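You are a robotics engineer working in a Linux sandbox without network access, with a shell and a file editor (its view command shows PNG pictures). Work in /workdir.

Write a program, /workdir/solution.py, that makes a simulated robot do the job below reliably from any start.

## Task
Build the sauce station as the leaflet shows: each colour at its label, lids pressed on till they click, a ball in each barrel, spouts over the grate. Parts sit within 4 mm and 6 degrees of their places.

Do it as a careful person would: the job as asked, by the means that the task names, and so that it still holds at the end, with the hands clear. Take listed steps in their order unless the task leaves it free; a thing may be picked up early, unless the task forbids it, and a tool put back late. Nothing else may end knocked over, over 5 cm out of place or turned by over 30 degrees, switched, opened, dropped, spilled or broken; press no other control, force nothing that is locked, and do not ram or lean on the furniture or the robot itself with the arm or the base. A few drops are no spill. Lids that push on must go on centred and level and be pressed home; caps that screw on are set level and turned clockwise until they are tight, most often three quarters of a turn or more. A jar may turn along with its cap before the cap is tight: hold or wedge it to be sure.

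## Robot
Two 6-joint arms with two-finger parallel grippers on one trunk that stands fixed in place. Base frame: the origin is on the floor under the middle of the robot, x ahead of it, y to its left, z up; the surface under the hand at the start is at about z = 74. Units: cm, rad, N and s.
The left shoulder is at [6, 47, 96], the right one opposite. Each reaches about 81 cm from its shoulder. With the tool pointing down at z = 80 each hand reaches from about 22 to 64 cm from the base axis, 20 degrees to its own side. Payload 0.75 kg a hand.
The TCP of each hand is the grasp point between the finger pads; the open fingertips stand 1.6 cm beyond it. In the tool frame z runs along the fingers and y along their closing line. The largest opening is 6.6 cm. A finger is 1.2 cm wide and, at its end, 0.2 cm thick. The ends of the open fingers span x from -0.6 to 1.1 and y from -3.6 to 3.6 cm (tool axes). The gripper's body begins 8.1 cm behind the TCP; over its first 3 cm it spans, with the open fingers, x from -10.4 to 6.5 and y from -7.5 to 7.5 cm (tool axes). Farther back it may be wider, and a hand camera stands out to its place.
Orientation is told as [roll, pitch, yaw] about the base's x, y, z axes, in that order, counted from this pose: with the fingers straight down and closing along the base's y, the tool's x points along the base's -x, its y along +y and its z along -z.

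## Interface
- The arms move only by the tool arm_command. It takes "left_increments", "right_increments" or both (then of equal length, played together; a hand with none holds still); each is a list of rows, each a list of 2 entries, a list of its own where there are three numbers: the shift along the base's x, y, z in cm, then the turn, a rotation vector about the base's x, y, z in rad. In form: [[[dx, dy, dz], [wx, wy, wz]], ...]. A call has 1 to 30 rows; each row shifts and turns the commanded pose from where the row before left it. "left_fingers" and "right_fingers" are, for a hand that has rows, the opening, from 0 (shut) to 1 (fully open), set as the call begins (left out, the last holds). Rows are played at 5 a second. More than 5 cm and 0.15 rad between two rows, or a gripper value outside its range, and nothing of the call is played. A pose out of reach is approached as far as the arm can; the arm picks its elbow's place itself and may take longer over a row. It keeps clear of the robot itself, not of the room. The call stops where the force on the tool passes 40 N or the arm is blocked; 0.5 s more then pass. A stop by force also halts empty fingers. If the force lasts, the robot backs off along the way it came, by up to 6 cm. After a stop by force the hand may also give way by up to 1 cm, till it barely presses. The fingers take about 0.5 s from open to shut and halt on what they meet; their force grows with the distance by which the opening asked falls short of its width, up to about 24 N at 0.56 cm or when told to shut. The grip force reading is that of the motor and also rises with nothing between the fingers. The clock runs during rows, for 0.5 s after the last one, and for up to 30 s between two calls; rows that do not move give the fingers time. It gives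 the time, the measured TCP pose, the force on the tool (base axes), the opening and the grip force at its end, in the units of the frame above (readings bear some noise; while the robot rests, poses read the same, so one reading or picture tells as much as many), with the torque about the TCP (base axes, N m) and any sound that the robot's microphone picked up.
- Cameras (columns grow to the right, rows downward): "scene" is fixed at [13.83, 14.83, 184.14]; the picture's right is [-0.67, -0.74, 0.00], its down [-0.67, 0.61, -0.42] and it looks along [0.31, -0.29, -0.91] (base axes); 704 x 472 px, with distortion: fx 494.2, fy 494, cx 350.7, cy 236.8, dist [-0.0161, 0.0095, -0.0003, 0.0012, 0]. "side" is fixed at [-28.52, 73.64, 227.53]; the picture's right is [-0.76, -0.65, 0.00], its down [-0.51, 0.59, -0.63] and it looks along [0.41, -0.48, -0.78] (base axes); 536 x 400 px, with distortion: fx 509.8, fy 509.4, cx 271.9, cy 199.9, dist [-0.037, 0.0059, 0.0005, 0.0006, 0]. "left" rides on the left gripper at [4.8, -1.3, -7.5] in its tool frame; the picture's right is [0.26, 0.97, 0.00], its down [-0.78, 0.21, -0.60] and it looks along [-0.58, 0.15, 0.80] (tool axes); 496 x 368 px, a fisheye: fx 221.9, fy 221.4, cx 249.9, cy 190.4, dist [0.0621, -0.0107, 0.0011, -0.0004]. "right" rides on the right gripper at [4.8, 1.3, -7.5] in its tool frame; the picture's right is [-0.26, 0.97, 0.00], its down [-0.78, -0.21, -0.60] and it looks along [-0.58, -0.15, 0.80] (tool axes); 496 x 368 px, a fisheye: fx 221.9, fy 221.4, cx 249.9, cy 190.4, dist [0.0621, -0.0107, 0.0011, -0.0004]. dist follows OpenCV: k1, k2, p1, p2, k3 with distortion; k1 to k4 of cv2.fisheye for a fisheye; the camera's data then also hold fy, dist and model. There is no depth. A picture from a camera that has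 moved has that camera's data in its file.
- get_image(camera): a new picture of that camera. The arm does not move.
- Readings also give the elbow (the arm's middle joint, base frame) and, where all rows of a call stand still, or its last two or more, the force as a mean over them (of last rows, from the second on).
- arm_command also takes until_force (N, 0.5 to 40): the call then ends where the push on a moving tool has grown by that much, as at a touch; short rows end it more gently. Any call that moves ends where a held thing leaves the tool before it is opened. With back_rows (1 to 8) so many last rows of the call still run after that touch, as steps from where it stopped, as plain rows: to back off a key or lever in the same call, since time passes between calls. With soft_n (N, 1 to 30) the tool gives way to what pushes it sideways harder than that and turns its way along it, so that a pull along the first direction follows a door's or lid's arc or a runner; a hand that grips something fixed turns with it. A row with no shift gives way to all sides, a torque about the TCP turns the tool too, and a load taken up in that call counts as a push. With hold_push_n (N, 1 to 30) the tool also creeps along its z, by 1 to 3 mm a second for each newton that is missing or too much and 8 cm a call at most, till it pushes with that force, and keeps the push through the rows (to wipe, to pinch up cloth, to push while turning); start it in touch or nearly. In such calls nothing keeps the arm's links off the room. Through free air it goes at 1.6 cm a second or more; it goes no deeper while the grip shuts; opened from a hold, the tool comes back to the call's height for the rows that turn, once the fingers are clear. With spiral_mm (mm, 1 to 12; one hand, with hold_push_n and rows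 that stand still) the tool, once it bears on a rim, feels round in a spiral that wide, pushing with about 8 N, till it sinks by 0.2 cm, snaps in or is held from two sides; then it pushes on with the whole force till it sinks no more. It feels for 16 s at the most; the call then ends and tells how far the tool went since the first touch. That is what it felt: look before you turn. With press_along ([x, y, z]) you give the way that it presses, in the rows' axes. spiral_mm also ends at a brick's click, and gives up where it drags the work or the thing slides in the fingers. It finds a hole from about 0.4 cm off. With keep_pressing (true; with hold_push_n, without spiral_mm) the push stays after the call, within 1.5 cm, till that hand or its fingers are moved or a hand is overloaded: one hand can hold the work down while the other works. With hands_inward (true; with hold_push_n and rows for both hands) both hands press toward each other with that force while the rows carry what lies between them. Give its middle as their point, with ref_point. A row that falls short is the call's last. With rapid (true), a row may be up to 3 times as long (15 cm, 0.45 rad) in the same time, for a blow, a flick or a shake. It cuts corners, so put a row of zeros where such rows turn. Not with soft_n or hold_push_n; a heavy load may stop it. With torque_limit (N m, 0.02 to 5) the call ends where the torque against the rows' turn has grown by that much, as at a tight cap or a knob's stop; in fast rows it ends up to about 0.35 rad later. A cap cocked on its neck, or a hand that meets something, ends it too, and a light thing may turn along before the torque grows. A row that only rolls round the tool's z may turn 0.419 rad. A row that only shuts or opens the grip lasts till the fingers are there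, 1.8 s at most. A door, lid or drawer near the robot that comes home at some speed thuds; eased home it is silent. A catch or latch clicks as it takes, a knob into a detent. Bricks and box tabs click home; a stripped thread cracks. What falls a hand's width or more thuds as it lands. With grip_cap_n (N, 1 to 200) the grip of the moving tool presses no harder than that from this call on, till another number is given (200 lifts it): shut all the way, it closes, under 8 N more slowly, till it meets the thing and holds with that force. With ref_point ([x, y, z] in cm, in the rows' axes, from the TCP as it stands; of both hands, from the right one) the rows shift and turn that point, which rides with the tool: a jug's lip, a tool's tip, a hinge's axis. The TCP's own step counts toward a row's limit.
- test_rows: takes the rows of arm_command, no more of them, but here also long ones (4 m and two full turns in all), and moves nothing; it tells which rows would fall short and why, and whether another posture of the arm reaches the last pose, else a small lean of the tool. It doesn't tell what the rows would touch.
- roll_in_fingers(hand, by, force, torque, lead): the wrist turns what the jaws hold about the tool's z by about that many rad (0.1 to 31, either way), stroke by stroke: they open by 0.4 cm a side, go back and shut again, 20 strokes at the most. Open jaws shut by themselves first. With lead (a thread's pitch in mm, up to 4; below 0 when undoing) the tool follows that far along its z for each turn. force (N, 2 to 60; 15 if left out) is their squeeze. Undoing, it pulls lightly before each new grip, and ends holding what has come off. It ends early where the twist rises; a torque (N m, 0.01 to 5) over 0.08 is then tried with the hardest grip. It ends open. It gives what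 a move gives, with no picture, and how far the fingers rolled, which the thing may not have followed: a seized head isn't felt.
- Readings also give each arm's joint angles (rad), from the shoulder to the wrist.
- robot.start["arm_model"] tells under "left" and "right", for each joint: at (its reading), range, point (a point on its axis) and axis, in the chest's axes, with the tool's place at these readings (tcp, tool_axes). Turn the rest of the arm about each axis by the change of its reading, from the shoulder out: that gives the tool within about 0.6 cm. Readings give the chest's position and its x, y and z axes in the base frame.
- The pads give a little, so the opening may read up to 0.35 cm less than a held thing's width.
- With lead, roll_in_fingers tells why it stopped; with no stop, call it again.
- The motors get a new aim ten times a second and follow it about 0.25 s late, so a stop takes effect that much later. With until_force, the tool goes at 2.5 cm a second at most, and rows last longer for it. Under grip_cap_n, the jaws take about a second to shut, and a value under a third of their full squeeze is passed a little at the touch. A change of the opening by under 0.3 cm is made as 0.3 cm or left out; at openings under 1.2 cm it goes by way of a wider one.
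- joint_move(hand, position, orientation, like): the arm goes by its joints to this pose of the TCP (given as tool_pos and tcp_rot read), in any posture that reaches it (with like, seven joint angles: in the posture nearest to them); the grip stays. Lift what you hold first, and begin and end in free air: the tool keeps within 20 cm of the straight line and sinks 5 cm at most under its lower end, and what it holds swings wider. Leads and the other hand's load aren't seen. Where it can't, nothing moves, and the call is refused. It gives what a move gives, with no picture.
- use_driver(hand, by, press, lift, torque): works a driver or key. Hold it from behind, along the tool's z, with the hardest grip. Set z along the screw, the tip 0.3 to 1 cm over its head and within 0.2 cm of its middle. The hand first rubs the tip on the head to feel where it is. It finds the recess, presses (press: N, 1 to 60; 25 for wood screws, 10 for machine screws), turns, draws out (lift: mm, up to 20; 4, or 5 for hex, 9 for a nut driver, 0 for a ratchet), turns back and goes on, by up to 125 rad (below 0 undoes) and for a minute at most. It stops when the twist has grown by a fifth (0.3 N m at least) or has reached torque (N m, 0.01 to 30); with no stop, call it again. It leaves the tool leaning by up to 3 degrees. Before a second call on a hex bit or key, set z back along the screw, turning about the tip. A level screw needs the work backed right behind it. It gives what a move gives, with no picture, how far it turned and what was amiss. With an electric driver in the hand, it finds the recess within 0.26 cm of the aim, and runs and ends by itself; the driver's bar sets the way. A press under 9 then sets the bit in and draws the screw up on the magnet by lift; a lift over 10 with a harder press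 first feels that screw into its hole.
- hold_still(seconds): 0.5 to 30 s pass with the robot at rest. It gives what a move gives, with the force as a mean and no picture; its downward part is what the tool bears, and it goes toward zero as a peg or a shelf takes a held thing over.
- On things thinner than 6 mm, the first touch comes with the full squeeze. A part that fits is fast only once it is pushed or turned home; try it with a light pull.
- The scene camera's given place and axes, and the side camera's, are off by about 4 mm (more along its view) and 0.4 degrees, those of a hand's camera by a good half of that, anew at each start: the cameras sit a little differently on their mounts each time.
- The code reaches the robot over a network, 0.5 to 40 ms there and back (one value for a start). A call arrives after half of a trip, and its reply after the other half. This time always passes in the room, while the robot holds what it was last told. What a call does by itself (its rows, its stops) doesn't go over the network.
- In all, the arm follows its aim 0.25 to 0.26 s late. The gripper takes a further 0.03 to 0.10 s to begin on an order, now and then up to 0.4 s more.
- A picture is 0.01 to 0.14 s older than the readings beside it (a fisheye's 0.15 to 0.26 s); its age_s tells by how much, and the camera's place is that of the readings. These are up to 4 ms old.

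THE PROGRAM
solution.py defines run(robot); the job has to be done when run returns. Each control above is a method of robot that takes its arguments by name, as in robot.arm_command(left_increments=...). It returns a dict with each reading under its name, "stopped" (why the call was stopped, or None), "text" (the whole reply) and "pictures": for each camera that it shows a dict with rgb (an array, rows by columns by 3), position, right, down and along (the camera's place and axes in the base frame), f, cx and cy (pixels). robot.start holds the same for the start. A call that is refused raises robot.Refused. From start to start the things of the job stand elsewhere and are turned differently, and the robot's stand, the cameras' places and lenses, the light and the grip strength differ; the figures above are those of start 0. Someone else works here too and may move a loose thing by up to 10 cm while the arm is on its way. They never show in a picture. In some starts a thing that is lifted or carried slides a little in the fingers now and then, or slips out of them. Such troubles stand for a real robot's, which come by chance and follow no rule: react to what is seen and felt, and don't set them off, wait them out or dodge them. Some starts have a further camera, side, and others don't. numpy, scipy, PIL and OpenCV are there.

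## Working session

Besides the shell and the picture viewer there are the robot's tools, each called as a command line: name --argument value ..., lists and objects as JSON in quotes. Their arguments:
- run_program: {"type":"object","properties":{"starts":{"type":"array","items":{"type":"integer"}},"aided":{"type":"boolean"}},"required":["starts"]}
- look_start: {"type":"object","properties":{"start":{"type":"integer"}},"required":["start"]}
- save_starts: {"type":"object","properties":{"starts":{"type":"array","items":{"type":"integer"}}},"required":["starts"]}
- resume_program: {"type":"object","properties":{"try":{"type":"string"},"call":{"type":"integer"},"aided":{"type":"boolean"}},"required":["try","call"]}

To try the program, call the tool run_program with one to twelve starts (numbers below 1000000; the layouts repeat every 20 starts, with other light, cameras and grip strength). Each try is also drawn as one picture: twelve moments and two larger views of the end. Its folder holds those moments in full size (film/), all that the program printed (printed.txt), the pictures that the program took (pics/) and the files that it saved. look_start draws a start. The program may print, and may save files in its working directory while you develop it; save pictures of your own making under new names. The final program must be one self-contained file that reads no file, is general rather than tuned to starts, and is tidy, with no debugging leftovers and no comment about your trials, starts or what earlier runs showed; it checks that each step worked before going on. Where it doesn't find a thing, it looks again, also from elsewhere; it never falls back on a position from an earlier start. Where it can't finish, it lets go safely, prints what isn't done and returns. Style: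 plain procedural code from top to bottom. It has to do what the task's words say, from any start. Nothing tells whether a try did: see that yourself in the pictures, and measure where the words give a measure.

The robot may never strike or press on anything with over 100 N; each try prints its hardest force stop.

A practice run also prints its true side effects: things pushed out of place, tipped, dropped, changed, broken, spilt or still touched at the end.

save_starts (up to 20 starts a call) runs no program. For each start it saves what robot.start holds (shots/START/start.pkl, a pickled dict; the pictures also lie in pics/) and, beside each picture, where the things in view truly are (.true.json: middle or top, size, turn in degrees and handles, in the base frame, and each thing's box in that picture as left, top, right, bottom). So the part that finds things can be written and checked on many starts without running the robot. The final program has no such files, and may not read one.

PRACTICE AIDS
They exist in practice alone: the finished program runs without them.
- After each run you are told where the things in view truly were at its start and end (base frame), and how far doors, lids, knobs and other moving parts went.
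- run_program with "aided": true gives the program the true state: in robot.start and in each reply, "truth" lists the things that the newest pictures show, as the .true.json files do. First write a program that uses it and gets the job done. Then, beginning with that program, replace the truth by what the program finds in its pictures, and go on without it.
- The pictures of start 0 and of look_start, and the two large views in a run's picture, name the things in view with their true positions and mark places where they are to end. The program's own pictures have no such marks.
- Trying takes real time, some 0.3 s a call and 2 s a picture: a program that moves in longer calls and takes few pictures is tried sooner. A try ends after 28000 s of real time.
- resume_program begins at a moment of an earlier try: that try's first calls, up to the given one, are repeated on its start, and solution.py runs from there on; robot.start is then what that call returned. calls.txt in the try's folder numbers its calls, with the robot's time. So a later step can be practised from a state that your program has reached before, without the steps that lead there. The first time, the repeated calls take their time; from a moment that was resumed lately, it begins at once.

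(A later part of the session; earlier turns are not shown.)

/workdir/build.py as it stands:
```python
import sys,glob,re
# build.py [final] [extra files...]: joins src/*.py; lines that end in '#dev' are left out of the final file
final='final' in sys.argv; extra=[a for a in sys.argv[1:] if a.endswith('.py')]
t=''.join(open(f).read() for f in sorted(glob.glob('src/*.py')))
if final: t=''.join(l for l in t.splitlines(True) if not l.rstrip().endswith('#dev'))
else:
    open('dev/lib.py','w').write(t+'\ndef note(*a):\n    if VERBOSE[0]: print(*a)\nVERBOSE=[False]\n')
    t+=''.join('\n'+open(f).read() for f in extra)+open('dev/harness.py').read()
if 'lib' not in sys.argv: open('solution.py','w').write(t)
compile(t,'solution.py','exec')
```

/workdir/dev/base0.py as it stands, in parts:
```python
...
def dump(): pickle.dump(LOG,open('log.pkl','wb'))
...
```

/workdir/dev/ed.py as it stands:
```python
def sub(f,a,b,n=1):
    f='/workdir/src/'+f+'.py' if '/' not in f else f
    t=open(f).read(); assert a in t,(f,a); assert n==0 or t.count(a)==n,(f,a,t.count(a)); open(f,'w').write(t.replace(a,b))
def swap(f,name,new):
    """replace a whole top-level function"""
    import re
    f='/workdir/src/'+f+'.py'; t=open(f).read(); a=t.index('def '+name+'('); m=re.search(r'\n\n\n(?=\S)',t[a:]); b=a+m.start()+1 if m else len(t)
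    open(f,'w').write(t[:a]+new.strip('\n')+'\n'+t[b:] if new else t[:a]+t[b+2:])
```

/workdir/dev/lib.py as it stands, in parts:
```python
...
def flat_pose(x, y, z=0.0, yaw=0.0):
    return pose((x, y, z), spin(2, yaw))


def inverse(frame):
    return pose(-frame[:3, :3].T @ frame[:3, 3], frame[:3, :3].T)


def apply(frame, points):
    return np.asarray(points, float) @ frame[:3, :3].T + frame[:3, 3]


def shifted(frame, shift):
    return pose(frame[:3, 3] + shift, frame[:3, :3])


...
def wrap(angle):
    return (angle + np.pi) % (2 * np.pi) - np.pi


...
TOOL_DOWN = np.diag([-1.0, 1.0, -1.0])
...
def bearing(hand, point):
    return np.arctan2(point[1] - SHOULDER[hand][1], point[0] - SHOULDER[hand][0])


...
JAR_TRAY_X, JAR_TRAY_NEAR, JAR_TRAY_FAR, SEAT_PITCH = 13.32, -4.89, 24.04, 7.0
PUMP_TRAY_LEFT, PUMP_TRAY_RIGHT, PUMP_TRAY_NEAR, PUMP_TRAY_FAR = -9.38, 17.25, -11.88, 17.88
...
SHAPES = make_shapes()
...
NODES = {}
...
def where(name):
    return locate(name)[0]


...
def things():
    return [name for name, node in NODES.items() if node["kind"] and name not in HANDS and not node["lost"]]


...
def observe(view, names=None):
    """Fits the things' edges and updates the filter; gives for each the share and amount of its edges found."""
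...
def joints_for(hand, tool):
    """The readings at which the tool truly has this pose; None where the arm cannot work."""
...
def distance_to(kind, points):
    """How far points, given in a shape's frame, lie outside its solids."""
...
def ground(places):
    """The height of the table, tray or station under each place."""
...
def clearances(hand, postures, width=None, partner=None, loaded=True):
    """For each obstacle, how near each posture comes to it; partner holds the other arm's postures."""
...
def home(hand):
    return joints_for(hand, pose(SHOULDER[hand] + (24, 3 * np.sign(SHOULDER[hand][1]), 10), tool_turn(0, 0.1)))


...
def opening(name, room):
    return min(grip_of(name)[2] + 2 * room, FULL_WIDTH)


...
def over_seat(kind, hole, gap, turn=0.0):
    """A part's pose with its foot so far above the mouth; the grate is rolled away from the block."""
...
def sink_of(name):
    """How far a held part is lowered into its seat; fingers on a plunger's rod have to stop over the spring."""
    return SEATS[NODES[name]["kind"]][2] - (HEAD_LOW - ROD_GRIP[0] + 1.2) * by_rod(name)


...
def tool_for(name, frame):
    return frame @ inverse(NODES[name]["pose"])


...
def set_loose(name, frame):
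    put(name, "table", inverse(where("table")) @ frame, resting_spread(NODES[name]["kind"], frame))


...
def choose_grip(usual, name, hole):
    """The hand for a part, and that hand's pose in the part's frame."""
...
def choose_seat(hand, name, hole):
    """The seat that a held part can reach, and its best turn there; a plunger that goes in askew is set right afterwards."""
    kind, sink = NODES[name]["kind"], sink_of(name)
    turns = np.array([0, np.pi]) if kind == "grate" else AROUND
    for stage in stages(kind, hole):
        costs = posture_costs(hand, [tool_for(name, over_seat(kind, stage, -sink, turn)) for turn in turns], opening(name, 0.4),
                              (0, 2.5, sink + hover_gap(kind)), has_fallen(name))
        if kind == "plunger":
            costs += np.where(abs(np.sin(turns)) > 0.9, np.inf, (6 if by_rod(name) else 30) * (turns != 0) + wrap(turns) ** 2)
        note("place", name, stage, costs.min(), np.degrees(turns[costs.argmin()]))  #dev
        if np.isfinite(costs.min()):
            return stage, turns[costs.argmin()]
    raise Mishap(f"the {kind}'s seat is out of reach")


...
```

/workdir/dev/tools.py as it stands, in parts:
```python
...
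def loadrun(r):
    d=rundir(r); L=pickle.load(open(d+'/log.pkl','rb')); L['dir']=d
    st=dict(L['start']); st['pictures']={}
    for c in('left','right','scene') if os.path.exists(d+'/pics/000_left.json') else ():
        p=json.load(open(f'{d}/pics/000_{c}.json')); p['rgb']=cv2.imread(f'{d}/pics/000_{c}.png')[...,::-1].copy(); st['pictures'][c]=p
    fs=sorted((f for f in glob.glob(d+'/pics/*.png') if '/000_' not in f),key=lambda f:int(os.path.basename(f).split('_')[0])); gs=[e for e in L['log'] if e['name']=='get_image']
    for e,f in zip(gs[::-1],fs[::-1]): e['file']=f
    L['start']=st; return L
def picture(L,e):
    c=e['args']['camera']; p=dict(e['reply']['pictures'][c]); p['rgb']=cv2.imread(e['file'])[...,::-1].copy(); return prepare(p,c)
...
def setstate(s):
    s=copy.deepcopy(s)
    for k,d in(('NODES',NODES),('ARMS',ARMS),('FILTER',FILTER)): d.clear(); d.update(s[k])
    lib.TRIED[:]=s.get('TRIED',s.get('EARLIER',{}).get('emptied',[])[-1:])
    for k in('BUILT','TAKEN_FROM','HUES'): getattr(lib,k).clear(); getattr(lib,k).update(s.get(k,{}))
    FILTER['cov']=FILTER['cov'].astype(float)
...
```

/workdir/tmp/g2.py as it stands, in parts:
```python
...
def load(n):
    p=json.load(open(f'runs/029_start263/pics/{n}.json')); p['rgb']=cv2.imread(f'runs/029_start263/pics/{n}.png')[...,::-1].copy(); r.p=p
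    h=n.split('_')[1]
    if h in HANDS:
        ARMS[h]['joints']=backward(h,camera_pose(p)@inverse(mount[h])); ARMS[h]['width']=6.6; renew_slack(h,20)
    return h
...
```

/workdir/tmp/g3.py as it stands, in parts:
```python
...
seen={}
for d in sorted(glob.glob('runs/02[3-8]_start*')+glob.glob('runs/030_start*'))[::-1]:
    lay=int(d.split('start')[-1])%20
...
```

```bash
cd /workdir && grep -v "drag\|slots" runs/033_start261/notes.txt | cut -c1-160 | sed -n 8,60p; grep -h "grip grate" runs/033*/notes.txt; sed -n 26,48p runs/029_start269/calls.txt | tr '\n' ';'; sed -n 545,556p runs/029_start269/calls.txt | tr '\n' ';'
```

```text
[34] slid 0.53
[43] {0: 'brown', 1: 'yellow', 2: 'red'}
[47] plan grate right 13.41 5.05 1
[50] missing grate -0.02
[50] search grate right camera [0.71 0.59 0.57 0.47] [ 44.81 -41.67  74.34]
[50] before grate 0.71
[50] MISHAP grate the grate is not where it was
[56] rake 8.54 2.5 3 3.18
[57] rake down [-0.06  0.23 -0.07]
[58] raked [ 0.2  -3.42  0.02] [-8.4  2.2  3. ]
[65] search grate right camera [0.72 0.72 0.62 0.59] [ 44.99 -44.92  74.35]
[65] plan grate right 10.75 5.05 1
[68] slot shift right camera 0.08
[68] before grate 0.79
[70] slot shift right camera 0.01
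[70] before grate 0.78
[71] down [-0.15 -0.08 -0.1 ]
[73] at grip [0.09 0.01 0.12]
[74] grip grate 5.27
[76] slot shift right camera 0.13
[76] lifted grate 0.82 5.29
[76] place grate 1 inf 0.
[76] MISHAP grate the grate's seat is out of reach
[78] place grate 1 inf 0.
[78] MISHAP grate the grate's seat is out of reach
[80] place grate 1 inf 0.
[80] MISHAP grate the grate's seat is out of reach
[82] no viewpoint left
[85] slot shift right camera -0.1
[89] slot shift right camera -0.01
[95] slot shift right camera -0.01
[103] search grate right camera [1.43 1.43 1.43 1.19] [ 44.71 -44.82  74.31]
[103] plan grate right 12.04 15.05 1
[106] slot shift right camera 0.06
[106] before grate 1.46
[108] slot shift right camera 0.02
[108] before grate 1.47
[110] down [-0.07  0.12  0.22]
[115] at grip [ 0.11  0.12 -0.28]
[116] grip grate 4.97
[118] slot shift right camera 0.05
[118] lifted grate 0.87 4.97
[118] place grate 1 5.29 180.
[125] slot shift right camera 0.06
[125] align [-0.15 -0.25  1.32] [-0.13  0.46  0.52] [0.65, 0.7] [0.67, 0.65]
[132] slot shift right camera 0.02
[132] align [ 0.05  0.05 -0.28] [-0.09 -0.04  0.11] [0.68, 0.73] [0.68, 0.63]
[134] lowered 0.36 [ 0.06  0.02 -0.24] 16.53
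[138] inspect grate left 0.82
[139] slot shift right camera 0.09
[139] inspect grate right 0.81
[139] placed grate [-0.19 -0.   -0.01] 0.07 179.97
[90] grip grate 4.98
[74] grip grate 5.27
[116] grip grate 4.97
[75] grip grate 4.93
26 81.0 s arm_command;27 82.9 s arm_command;28 84.8 s arm_command;29 86.7 s arm_command;30 88.4 s arm_command;31 89.1 s joint_move;32 89.8 s joint_move;33 92.3 s arm_command;34 96.2 s arm_command;35 96.2 s get_image;36 98.2 s arm_command;37 103.8 s arm_command;38 103.8 s get_image;39 106.0 s arm_command;40 108.2 s arm_command;41 110.1 s arm_command;42 112.0 s arm_command;43 113.6 s arm_command;44 114.3 s joint_move;45 115.0 s joint_move;46 117.5 s arm_command;47 124.1 s arm_command;48 124.1 s get_image;545 1022.2 s get_image;546 1024.4 s arm_command;547 1024.4 s get_image;548 1026.2 s arm_command;549 1027.7 s arm_command;550 1029.6 s arm_command;551 1031.6 s arm_command;552 1032.3 s joint_move;553 1033.0 s joint_move;554 1034.8 s arm_command;555 1036.1 s arm_command;556 1037.8 s arm_command;
```

View /workdir/runs/029_start269/film.png

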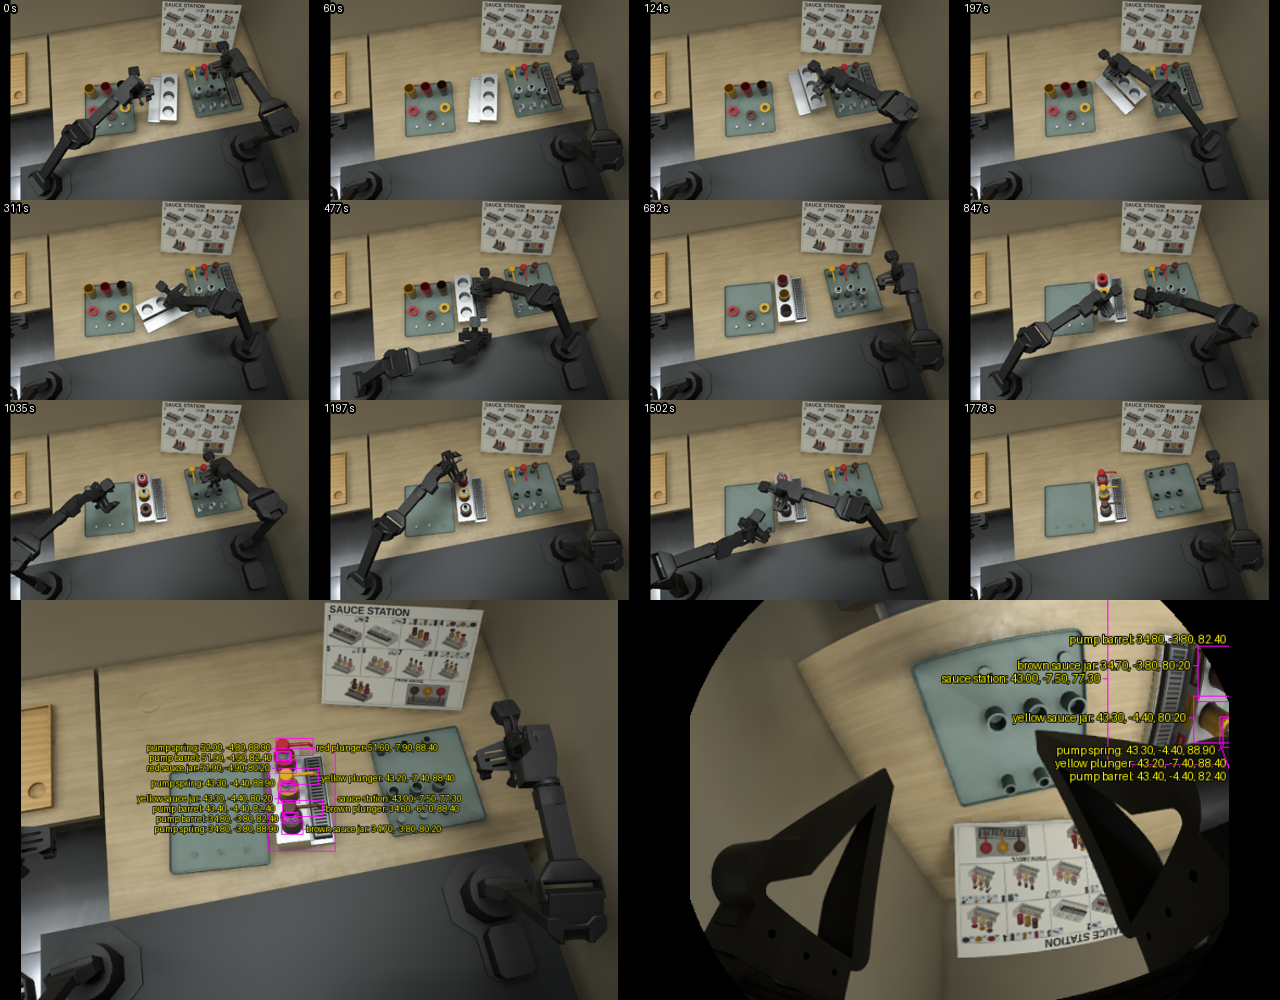

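```bash
cd /workdir && grep -h "seat is out of reach" runs/0*/printed.txt | awk '{print $3}' | sort | uniq -c; grep -h "place grate" runs/02[3-8]*/notes.txt runs/03*/notes.txt | awk '{print $5}' | sort -n | tr '\n' ' '; cat > tmp/g7.py <<'E'
import sys; sys.path.insert(0,'/workdir/dev')
from tools import *
for r,c in (('runs/033_start261',76),('runs/033_start261',118),('runs/033_start260',92),('runs/033_start268',77)):
    L=loadrun(r); e=[e for e in L['log'] if e['name']=='get_image' and e['call']>=c][0]; setstate(e['state']); v=picture(L,e); observe(v)
    print(r,e['call'],NODES['grate']['parent'],inverse(NODES['grate']['pose'])[:3,3],np.degrees(Rotation.from_matrix(inverse(NODES['grate']['pose'])[:3,:3]@TOOL_DOWN).as_euler('xyz')))
    for turn in (0,np.pi):
        t=tool_for('grate',over_seat('grate',1,-sink_of('grate'),turn))
        col=[joints_for('right',shifted(t,(0,0,l))) for l in (0,2.5,2.4)]
        aside = wrap(np.arctan2(-t[0, 1], t[1, 1]) - bearing('right', t[:3, 3]))
        if any(c is None for c in col): print('no IK',aside); continue
        g=clearances('right',col[:2],opening('grate',.4),[home('left')],loaded=False)
        print(turn,aside,{k:np.round(v,2).tolist() for k,v in g.items() if v.min()<1.4})
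E
./py tmp/g7.py
```

```text
      7 ball
      3 grate
      2 lid
      3 plunger
      1 the
inf inf inf 3.08 3.3 3.31 3.44 3.64 3.7 3.77 3.77 3.88 3.95 3.99 4.08 4.09 4.13 4.15 4.26 4.35 4.44 4.45 4.48 4.49 4.51 4.54 4.55 4.65 4.67 4.74 4.74 4.74 4.82 4.86 5. 5.02 5.11 5.19 5.19 5.29 5.37 5.38 5.44 runs/033_start261 76 right [ 1.47 -0.15  2.24] [-0.78  5.58 -1.48]
0 -2.5323357672525484 {'station': [0.21, 0.68]}
3.141592653589793 0.5804509105543332 {'station': [-0.01, 0.43]}
runs/033_start261 118 right [0.5  0.   2.48] [-0.96 14.95 -2.09]
0 -2.558973564875724 {'station': [0.12, 0.66]}
3.141592653589793 0.5711138894493626 {'station': [0.16, 0.68]}
runs/033_start260 92 right [ 1.64 -0.01  2.51] [-0.53  4.84 -3.54]
no IK -2.615855555939142
3.141592653589793 0.4900454469673492 {'station': [0.23, 0.67]}
runs/033_start268 77 right [0.34 0.01 2.5 ] [-0.95 10.29 -1.51]
no IK -2.612644606249669
3.141592653589793 0.5211846542760901 {'station': [0.24, 0.69]}
```

```bash
cd /workdir && for d in runs/02[0-8]_start* runs/03*; do [ -f $d/notes.txt ] && grep -B1 -h "grip grate" $d/notes.txt | tr '\n' ' ' | sed 's/\[[0-9]*\] //g; s/at grip//; s/grip grate//' && echo; done | awk 'NF' | sed 's/[][]//g' | awk '{print $3, $4}' | sort -k1 -n | awk '{printf "%s:%s ",$1,$2}'
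```

```text
-0.51:4.95 -0.33:4.92 -0.31:4.95 -0.3:4.94 -0.28:4.93 -0.25:4.94 -0.25:4.96 -0.23:4.94 -0.23:4.94 -0.23:4.94 -0.23:4.95 -0.22:4.94 -0.22:4.95 -0.22:4.96 -0.22:4.96 -0.21:4.92 -0.21:4.94 -0.21:4.95 -0.2:4.92 -0.2:4.92 -0.2:4.93 -0.2:4.94 -0.2:4.96 -0.19:4.93 -0.19:4.93 -0.19:4.94 -0.19:4.94 -0.19:4.94 -0.19:4.94 -0.19:4.95 -0.19:4.98 -0.18:4.93 -0.18:4.93 -0.18:4.93 -0.18:4.94 -0.18:4.95 -0.16:4.92 -0.16:4.93 -0.16:4.93 -0.16:4.94 -0.16:4.94 -0.16:4.95 -0.16:4.95 -0.15:4.93 -0.15:4.94 -0.14:4.93 -0.13:4.96 -0.12:4.93 -0.12:4.98 -0.12:5.22 -0.11:4.93 -0.07:4.95 0.:5.28 0.01:5.24 0.03:5.25 0.05:5.24 0.11:5.27 0.12:5.27 
```

```bash
cd /workdir && python - <<'E'
import sys; sys.path.insert(0,'dev')
from ed import *
sub('i_job','for turn in turns], opening(name, 0.4),','for turn in turns], opening(name, 0.2),')
E
grep -h -B3 -A1 "seat is out of reach" runs/02*/notes.txt | grep -v slots | cut -c1-150 | head -40; grep -l "seat is out of reach" runs/0*/printed.txt; grep -h "Stopped" runs/0*/printed.txt | sort | uniq -c; grep -l Stopped runs/02*/printed.txt
```

```text
runs/011_start95/printed.txt
runs/018_start159/printed.txt
runs/018_start170/printed.txt
runs/033_start261/printed.txt
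      1 Stopped because the ball cannot be found. Steps not done: ball, spring, plunger.
      1 Stopped because the barrel cannot be found. Steps not done: barrel, ball, spring, plunger.
      3 Stopped because the barrel is not where it was. Steps not done: barrel, ball, spring, plunger.
      2 Stopped because the barrel is out of reach. Steps not done: barrel, ball, spring, plunger.
      2 Stopped because the fingers missed the spring. Steps not done: spring, plunger.
      1 Stopped because the grate is out of reach. Steps not done: grate, jar, lid, barrel, ball, spring, plunger.
      1 Stopped because the jar is not where it was. Steps not done: jar, lid, barrel, ball, spring, plunger.
      1 Stopped because the plunger cannot be found. Steps not done: plunger.
      1 Stopped because the plunger is out of reach. Steps not done: plunger.
      2 Stopped because the spring is not where it was. Steps not done: spring, plunger.
      2 Stopped because the spring is out of reach. Steps not done: spring, plunger.
      1 Stopped because there is no brown jar left. Steps not done: jar, lid, barrel, ball, spring, plunger.
runs/020_start161/printed.txt
runs/020_start163/printed.txt
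runs/020_start166/printed.txt
runs/020_start171/printed.txt
runs/021_start172/printed.txt
runs/021_start174/printed.txt
runs/021_start177/printed.txt
runs/021_start182/printed.txt
runs/021_start184/printed.txt
runs/023_start205/printed.txt
runs/029_start263/printed.txt
```

```bash
cd /workdir; cat runs/023_start205/printed.txt | tail -20; cat dev/moves.py; head -20 dev/cases.py; grep -h "not where it was" runs/02[2-8]*/printed.txt runs/030*/printed.txt | sed 's/mishap [0-9]* //' | awk '{print $1}' | sort | uniq -c; ls -d runs/02[2-8]* | wc -l
```

```text
mishap 80 jar 1 the jar is out of reach
mishap 88 jar 1 the jar is out of reach
mishap 97 jar 1 the jar is out of reach
mishap 106 jar 1 the jar is out of reach
mishap 121 jar 1 the jar is not where it was
mishap 134 jar 1 the jar is out of reach
mishap 143 jar 1 the jar is out of reach
mishap 154 jar 1 the jar is not where it was
mishap 166 jar 1 the jar is not where it was
mishap 180 jar 1 the jar is not where it was
mishap 193 jar 1 the jar is not where it was
mishap 205 jar 1 the jar is not where it was
Stopped because the jar is not where it was. Steps not done: jar, lid, barrel, ball, spring, plunger.
calls 209 real 504 cpu 113
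from tools import *
# moves.py START...: jumps of true things between pictures (aided runs), except while near a hand
for r in sys.argv[1:]:
    L=loadrun(r); last={}; print('==',r)
    for e in L['log']:
        if e['name']!='get_image': rd=e['reply']; continue
        for t in e['reply'].get('truth',[]):
            n=t['name']; c=np.array(t['centre']); old=last.setdefault(n,[])
            if not any(k in n for k in('brown','red','yellow','station')):
                if old and min(np.linalg.norm(c-o[0]) for o in old)<.8: continue
                if len(old)>=3 and c[2]<81 and min(np.linalg.norm(c-np.array(rd[h+'_tool_pos'])) for h in HANDS)>3 and np.linalg.norm(c[:2]-last['sauce station'][-1][0][:2])>11: print(e['call'],n,c,t.get('tilt'))
                old.append((c,e['call'])); continue
            if old and np.linalg.norm(c-old[-1][0])>.8 and c[2]<79.9 and 'station' not in n or old and 'station' in n and np.linalg.norm(c-old[-1][0])>.4: print(old[-1][1],'->',e['call'],n,old[-1][0],c,t.get('tilt'),t.get('yaw'))
            old.append((c,e['call']))
from see import *
MIDS={'jar':(0,0,4.95),'barrel':(0,0,6),'spring':(0,0,2.2),'plunger':(0,-3.0,4.7)}
def cases(pattern,most=5):
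    out=[]
    for d in sorted(sum([glob.glob('/workdir/runs/'+p) for p in pattern],[])):
        L=loadrun(d); got={}
        for e in L['log']:
            if e['name']!='get_image' or 'truth' not in e['reply']: continue
            setstate(e['state'])
            if in_hand(): continue
            for t in e['reply']['truth']:
                k=[k for k in MIDS if k in t['name']]
                if not k or t['tilt']<30: continue
                k=k[0]; names=[n for n in things() if NODES[n]['kind']==k and is_loose(n) and n in TAKEN_FROM]
                if not names: continue
                cam=e['args']['camera']; loc=apply(inverse(where(cam+' camera')),t['centre'])
                key=(k,tuple(np.round(np.array(t['centre'])/3)))
                if cam!='scene' and (np.linalg.norm(loc)>38 or loc[2]<.72*np.linalg.norm(loc)): continue
                eye=where(cam+' camera')[:3,3]
                if any(np.linalg.norm(eye-p)<3 for p in got.get(key,[])) or len(got.get(key,[]))>=most: continue
      1 Stopped
      3 ball
      3 barrel
      1 grate
      9 jar
      2 lid
      1 plunger
49
```

```bash
cd /workdir && python build.py lib && cat > tmp/m1.py <<'E'
import sys; sys.path.insert(0,'/workdir/dev')
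from tools import *
seen={}
for d in sorted(glob.glob('runs/02[2-8]_start*')+glob.glob('runs/030_start*'))[::-1]:
    lay=int(d.split('start')[-1])%20
    if lay in seen or not os.path.exists(d+'/notes.txt') or not os.path.exists(d+'/log.pkl'): continue
    ls=open(d+'/notes.txt').read().splitlines()
    if not any('plan plunger' in l for l in ls): continue
    L=loadrun(d); out={}
    for kind in ('jar','lid','barrel','ball','spring','plunger'):
        l=[l for l in ls if f'plan {kind} ' in l][0]; c=int(l[1:l.index(']')]); w=l.split()
        out[kind]=([e for e in L['log'] if e['name']=='get_image' and e['call']<=c][-1]['state'],f'{kind} {w[3]}',int(w[-1]) if w[-1] in '012' else 1)
    seen[lay]=out
pickle.dump(seen,open('tmp/step_states.pkl','wb')); print(sorted(seen))
E
./py tmp/m1.py; cat > tmp/m2.py <<'E'
import sys; sys.path.insert(0,'/workdir/dev')
from tools import *
S=pickle.load(open('tmp/step_states.pkl','rb')); rng=np.random.default_rng(int(sys.argv[1])); t0=time.time()
R={'jar':2.75,'lid':2.86,'barrel':1.2,'ball':.75,'spring':1.65}
usual=dict(lib.STEPS); res={}
while time.time()-t0<float(sys.argv[2]):
    lay=rng.choice(sorted(S)); kind=rng.choice(list(R)); st,name,hole=S[lay][kind]; setstate(st)
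    tray='jar tray' if kind in('jar','lid','ball') else 'pump tray'
    if kind in('jar','lid'): name=f'{kind} {rng.integers(3)}'
    for _ in range(50):
        a=rng.uniform(0,7); d=rng.uniform(3,7); p=where(name)[:3,3]+d*np.array([np.cos(a),np.sin(a),0]); loc=apply(inverse(where(tray)),p)
        lo,hi=((-JAR_TRAY_X,JAR_TRAY_NEAR),(JAR_TRAY_X,JAR_TRAY_FAR)) if tray=='jar tray' else ((PUMP_TRAY_LEFT,PUMP_TRAY_NEAR),(PUMP_TRAY_RIGHT,PUMP_TRAY_FAR))
        inside=min(*(loc[:2]-lo),*(hi-loc[:2]))
        if -R[kind]-.1<inside<R[kind]+.5: continue
        p[2]=ground(p[None])[0]; cyl=SHAPES[kind]['cylinders'].reshape(-1,5) if kind!='ball' else np.array([[0,0,.75,0,1.5]])
        ok=True
        for x,y,r,l,h in cyl:
            pts=p+np.array([(x,y,z) for z in np.linspace(l+.3,h,6)])
            for o in things():
                if o!=name and (distance_to(NODES[o]['kind'],apply(inverse(where(o)),pts))<r+.1).any(): ok=False
        if ok: break
    else: continue
    set_loose(name,flat_pose(*p,0)); NODES[name]['sure']=True
    try: choose_grip(usual[kind],name,hole); good=True
    except Mishap: good=False
    key=(kind,'tray' if inside>0 else 'table'); res.setdefault(key,[]).append(good)
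    if not good: print('FAIL',lay,name,key[1],loc[:2].round(1),p[:2].round(1),flush=True)
for k,v in sorted(res.items()): print(k,sum(v),len(v))
E
(./py tmp/m2.py 1 480 > tmp/o1.txt & ./py tmp/m2.py 2 480 > tmp/o2.txt; wait); cat tmp/o1.txt tmp/o2.txt
```

```text
[0, 1, 2, 3, 4, 5, 6, 7, 8, 9, 10, 11, 12, 13, 14, 15, 16, 17, 19]
(np.str_('ball'), 'table') 14 14
(np.str_('ball'), 'tray') 151 151
(np.str_('barrel'), 'table') 5 5
(np.str_('barrel'), 'tray') 134 134
(np.str_('jar'), 'tray') 142 142
(np.str_('lid'), 'table') 2 2
(np.str_('lid'), 'tray') 171 171
(np.str_('spring'), 'table') 50 50
(np.str_('spring'), 'tray') 119 119
(np.str_('ball'), 'table') 1 1
(np.str_('ball'), 'tray') 135 135
(np.str_('barrel'), 'table') 3 3
(np.str_('barrel'), 'tray') 142 142
(np.str_('jar'), 'tray') 166 166
(np.str_('lid'), 'table') 3 3
(np.str_('lid'), 'tray') 153 153
(np.str_('spring'), 'table') 67 67
(np.str_('spring'), 'tray') 88 88
```

```bash
cd /workdir && grep -l "plunger is not where" runs/0*/printed.txt; for f in $(grep -l "plunger is not where" runs/0*/printed.txt); do cat $f | cut -c1-120 | tail -8; done; sed -n 1,330p src/d_vision.py | wc -l
```

```text
runs/019_start143/printed.txt
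runs/022_start167/printed.txt
mishap 883 plunger 0 the plunger is out of reach
mishap 887 plunger 0 the plunger is out of reach
mishap 891 plunger 0 the plunger is out of reach
mishap 895 plunger 0 the plunger is out of reach
mishap 899 plunger 0 the plunger is out of reach
mishap 903 plunger 0 the plunger is out of reach
Stopped because the plunger is out of reach. Steps not done: plunger.
calls 909 real 1574 cpu 220
mishap 763 plunger 1 the plunger is not where it was
mishap 766 plunger 1 the plunger is out of reach
The sauce station is built.
calls 892 real 1260 cpu 161
306
```

```bash
cd /workdir && grep -n "plunger" runs/022_start167/notes.txt | sed -n 1,50p | cut -c1-170; cat runs/019_start143/printed.txt | head -12 | cut -c1-120
```

```text
329:[757] plan plunger 1 right 6.78 35.
331:[761] before plunger 1 0.57
332:[763] turned plunger 1 231. 0.29 0.62
333:[763] before plunger 1 0.53
334:[763] MISHAP plunger 1 the plunger is not where it was
335:[766] plan plunger 1 right inf 0.
336:[766] plan plunger 1 left inf 0.
337:[766] MISHAP plunger 1 the plunger is out of reach
339:[775] turned plunger 1 120. -0.01 0.75
340:[775] search plunger 1 right camera [0.68 0.67 0.37 0.36] [ 59.67 -31.2   74.39]
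341:[775] plan plunger 1 right 6.7 40.
342:[778] before plunger 1 0.61
343:[780] before plunger 1 0.65
346:[783] grip plunger 3.44
347:[785] lifted plunger 1 0.63 3.44
348:[785] place plunger 1 2 3.25 0.
353:[807] inspect plunger 1 left 0.52
354:[808] inspect plunger 1 right 0.63
355:[808] placed plunger 1 [-0.03 -0.12  0.1 ] 0.39 -0.36
356:[808] plan plunger 0 right 4.7 25.
357:[811] before plunger 0 0.55
358:[813] before plunger 0 0.57
361:[816] grip plunger 3.46
362:[818] lifted plunger 0 0.57 3.46
363:[818] place plunger 0 1 3.32 0.
369:[841] inspect plunger 0 left 0.53
370:[842] inspect plunger 0 right 0.62
371:[842] placed plunger 0 [ 0.02 -0.    0.17] 0.27 -0.41
372:[842] plan plunger 2 right 4.24 20.
373:[845] before plunger 2 0.5
374:[847] before plunger 2 0.52
377:[851] grip plunger 3.46
378:[853] lifted plunger 2 0.54 3.46
379:[853] place plunger 2 0 2.99 0.
384:[870] inspect plunger 2 left 0.42
385:[871] inspect plunger 2 right 0.59
386:[871] placed plunger 2 [ 0.02 -0.01  0.09] 0.08 0.18
387:[876] inspect plunger 1 left None
388:[877] inspect plunger 1 right 0.73
389:[877] placed plunger 1 [-0.1  -0.17  0.06] 0.82 -0.3
390:[881] inspect plunger 0 left None
391:[882] inspect plunger 0 right 0.7
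392:[882] placed plunger 0 [ 0.02 -0.12  0.12] 0.71 -0.3
393:[886] inspect plunger 2 left None
394:[887] inspect plunger 2 right 0.56
395:[887] placed plunger 2 [ 0.03 -0.    0.07] 0.07 0.65
mishap 138 jar 1 DROPPED
mishap 314 lid 2 the lid does not go in
mishap 470 barrel 2 DROPPED
mishap 671 spring 1 DROPPED
mishap 778 plunger 0 DROPPED
mishap 800 plunger 0 the plunger is not where it was
mishap 820 plunger 0 the plunger is out of reach
mishap 824 plunger 0 the plunger is out of reach
mishap 859 plunger 0 the plunger is out of reach
mishap 863 plunger 0 the plunger is out of reach
mishap 867 plunger 0 the plunger is out of reach
mishap 871 plunger 0 the plunger is out of reach
```

```bash
cd /workdir && python build.py final && awk 'length($0)>128' solution.py | wc -l && grep -n "note(\|_Proxy\|#dev\|print(" solution.py; cp solution.py tmp/sol_034.py
```

```text
0
2326:        print("The sauce station is built.")
2328:        print(f"Stopped because {trouble}. Steps not done: {', '.join(to_do)}.")
```

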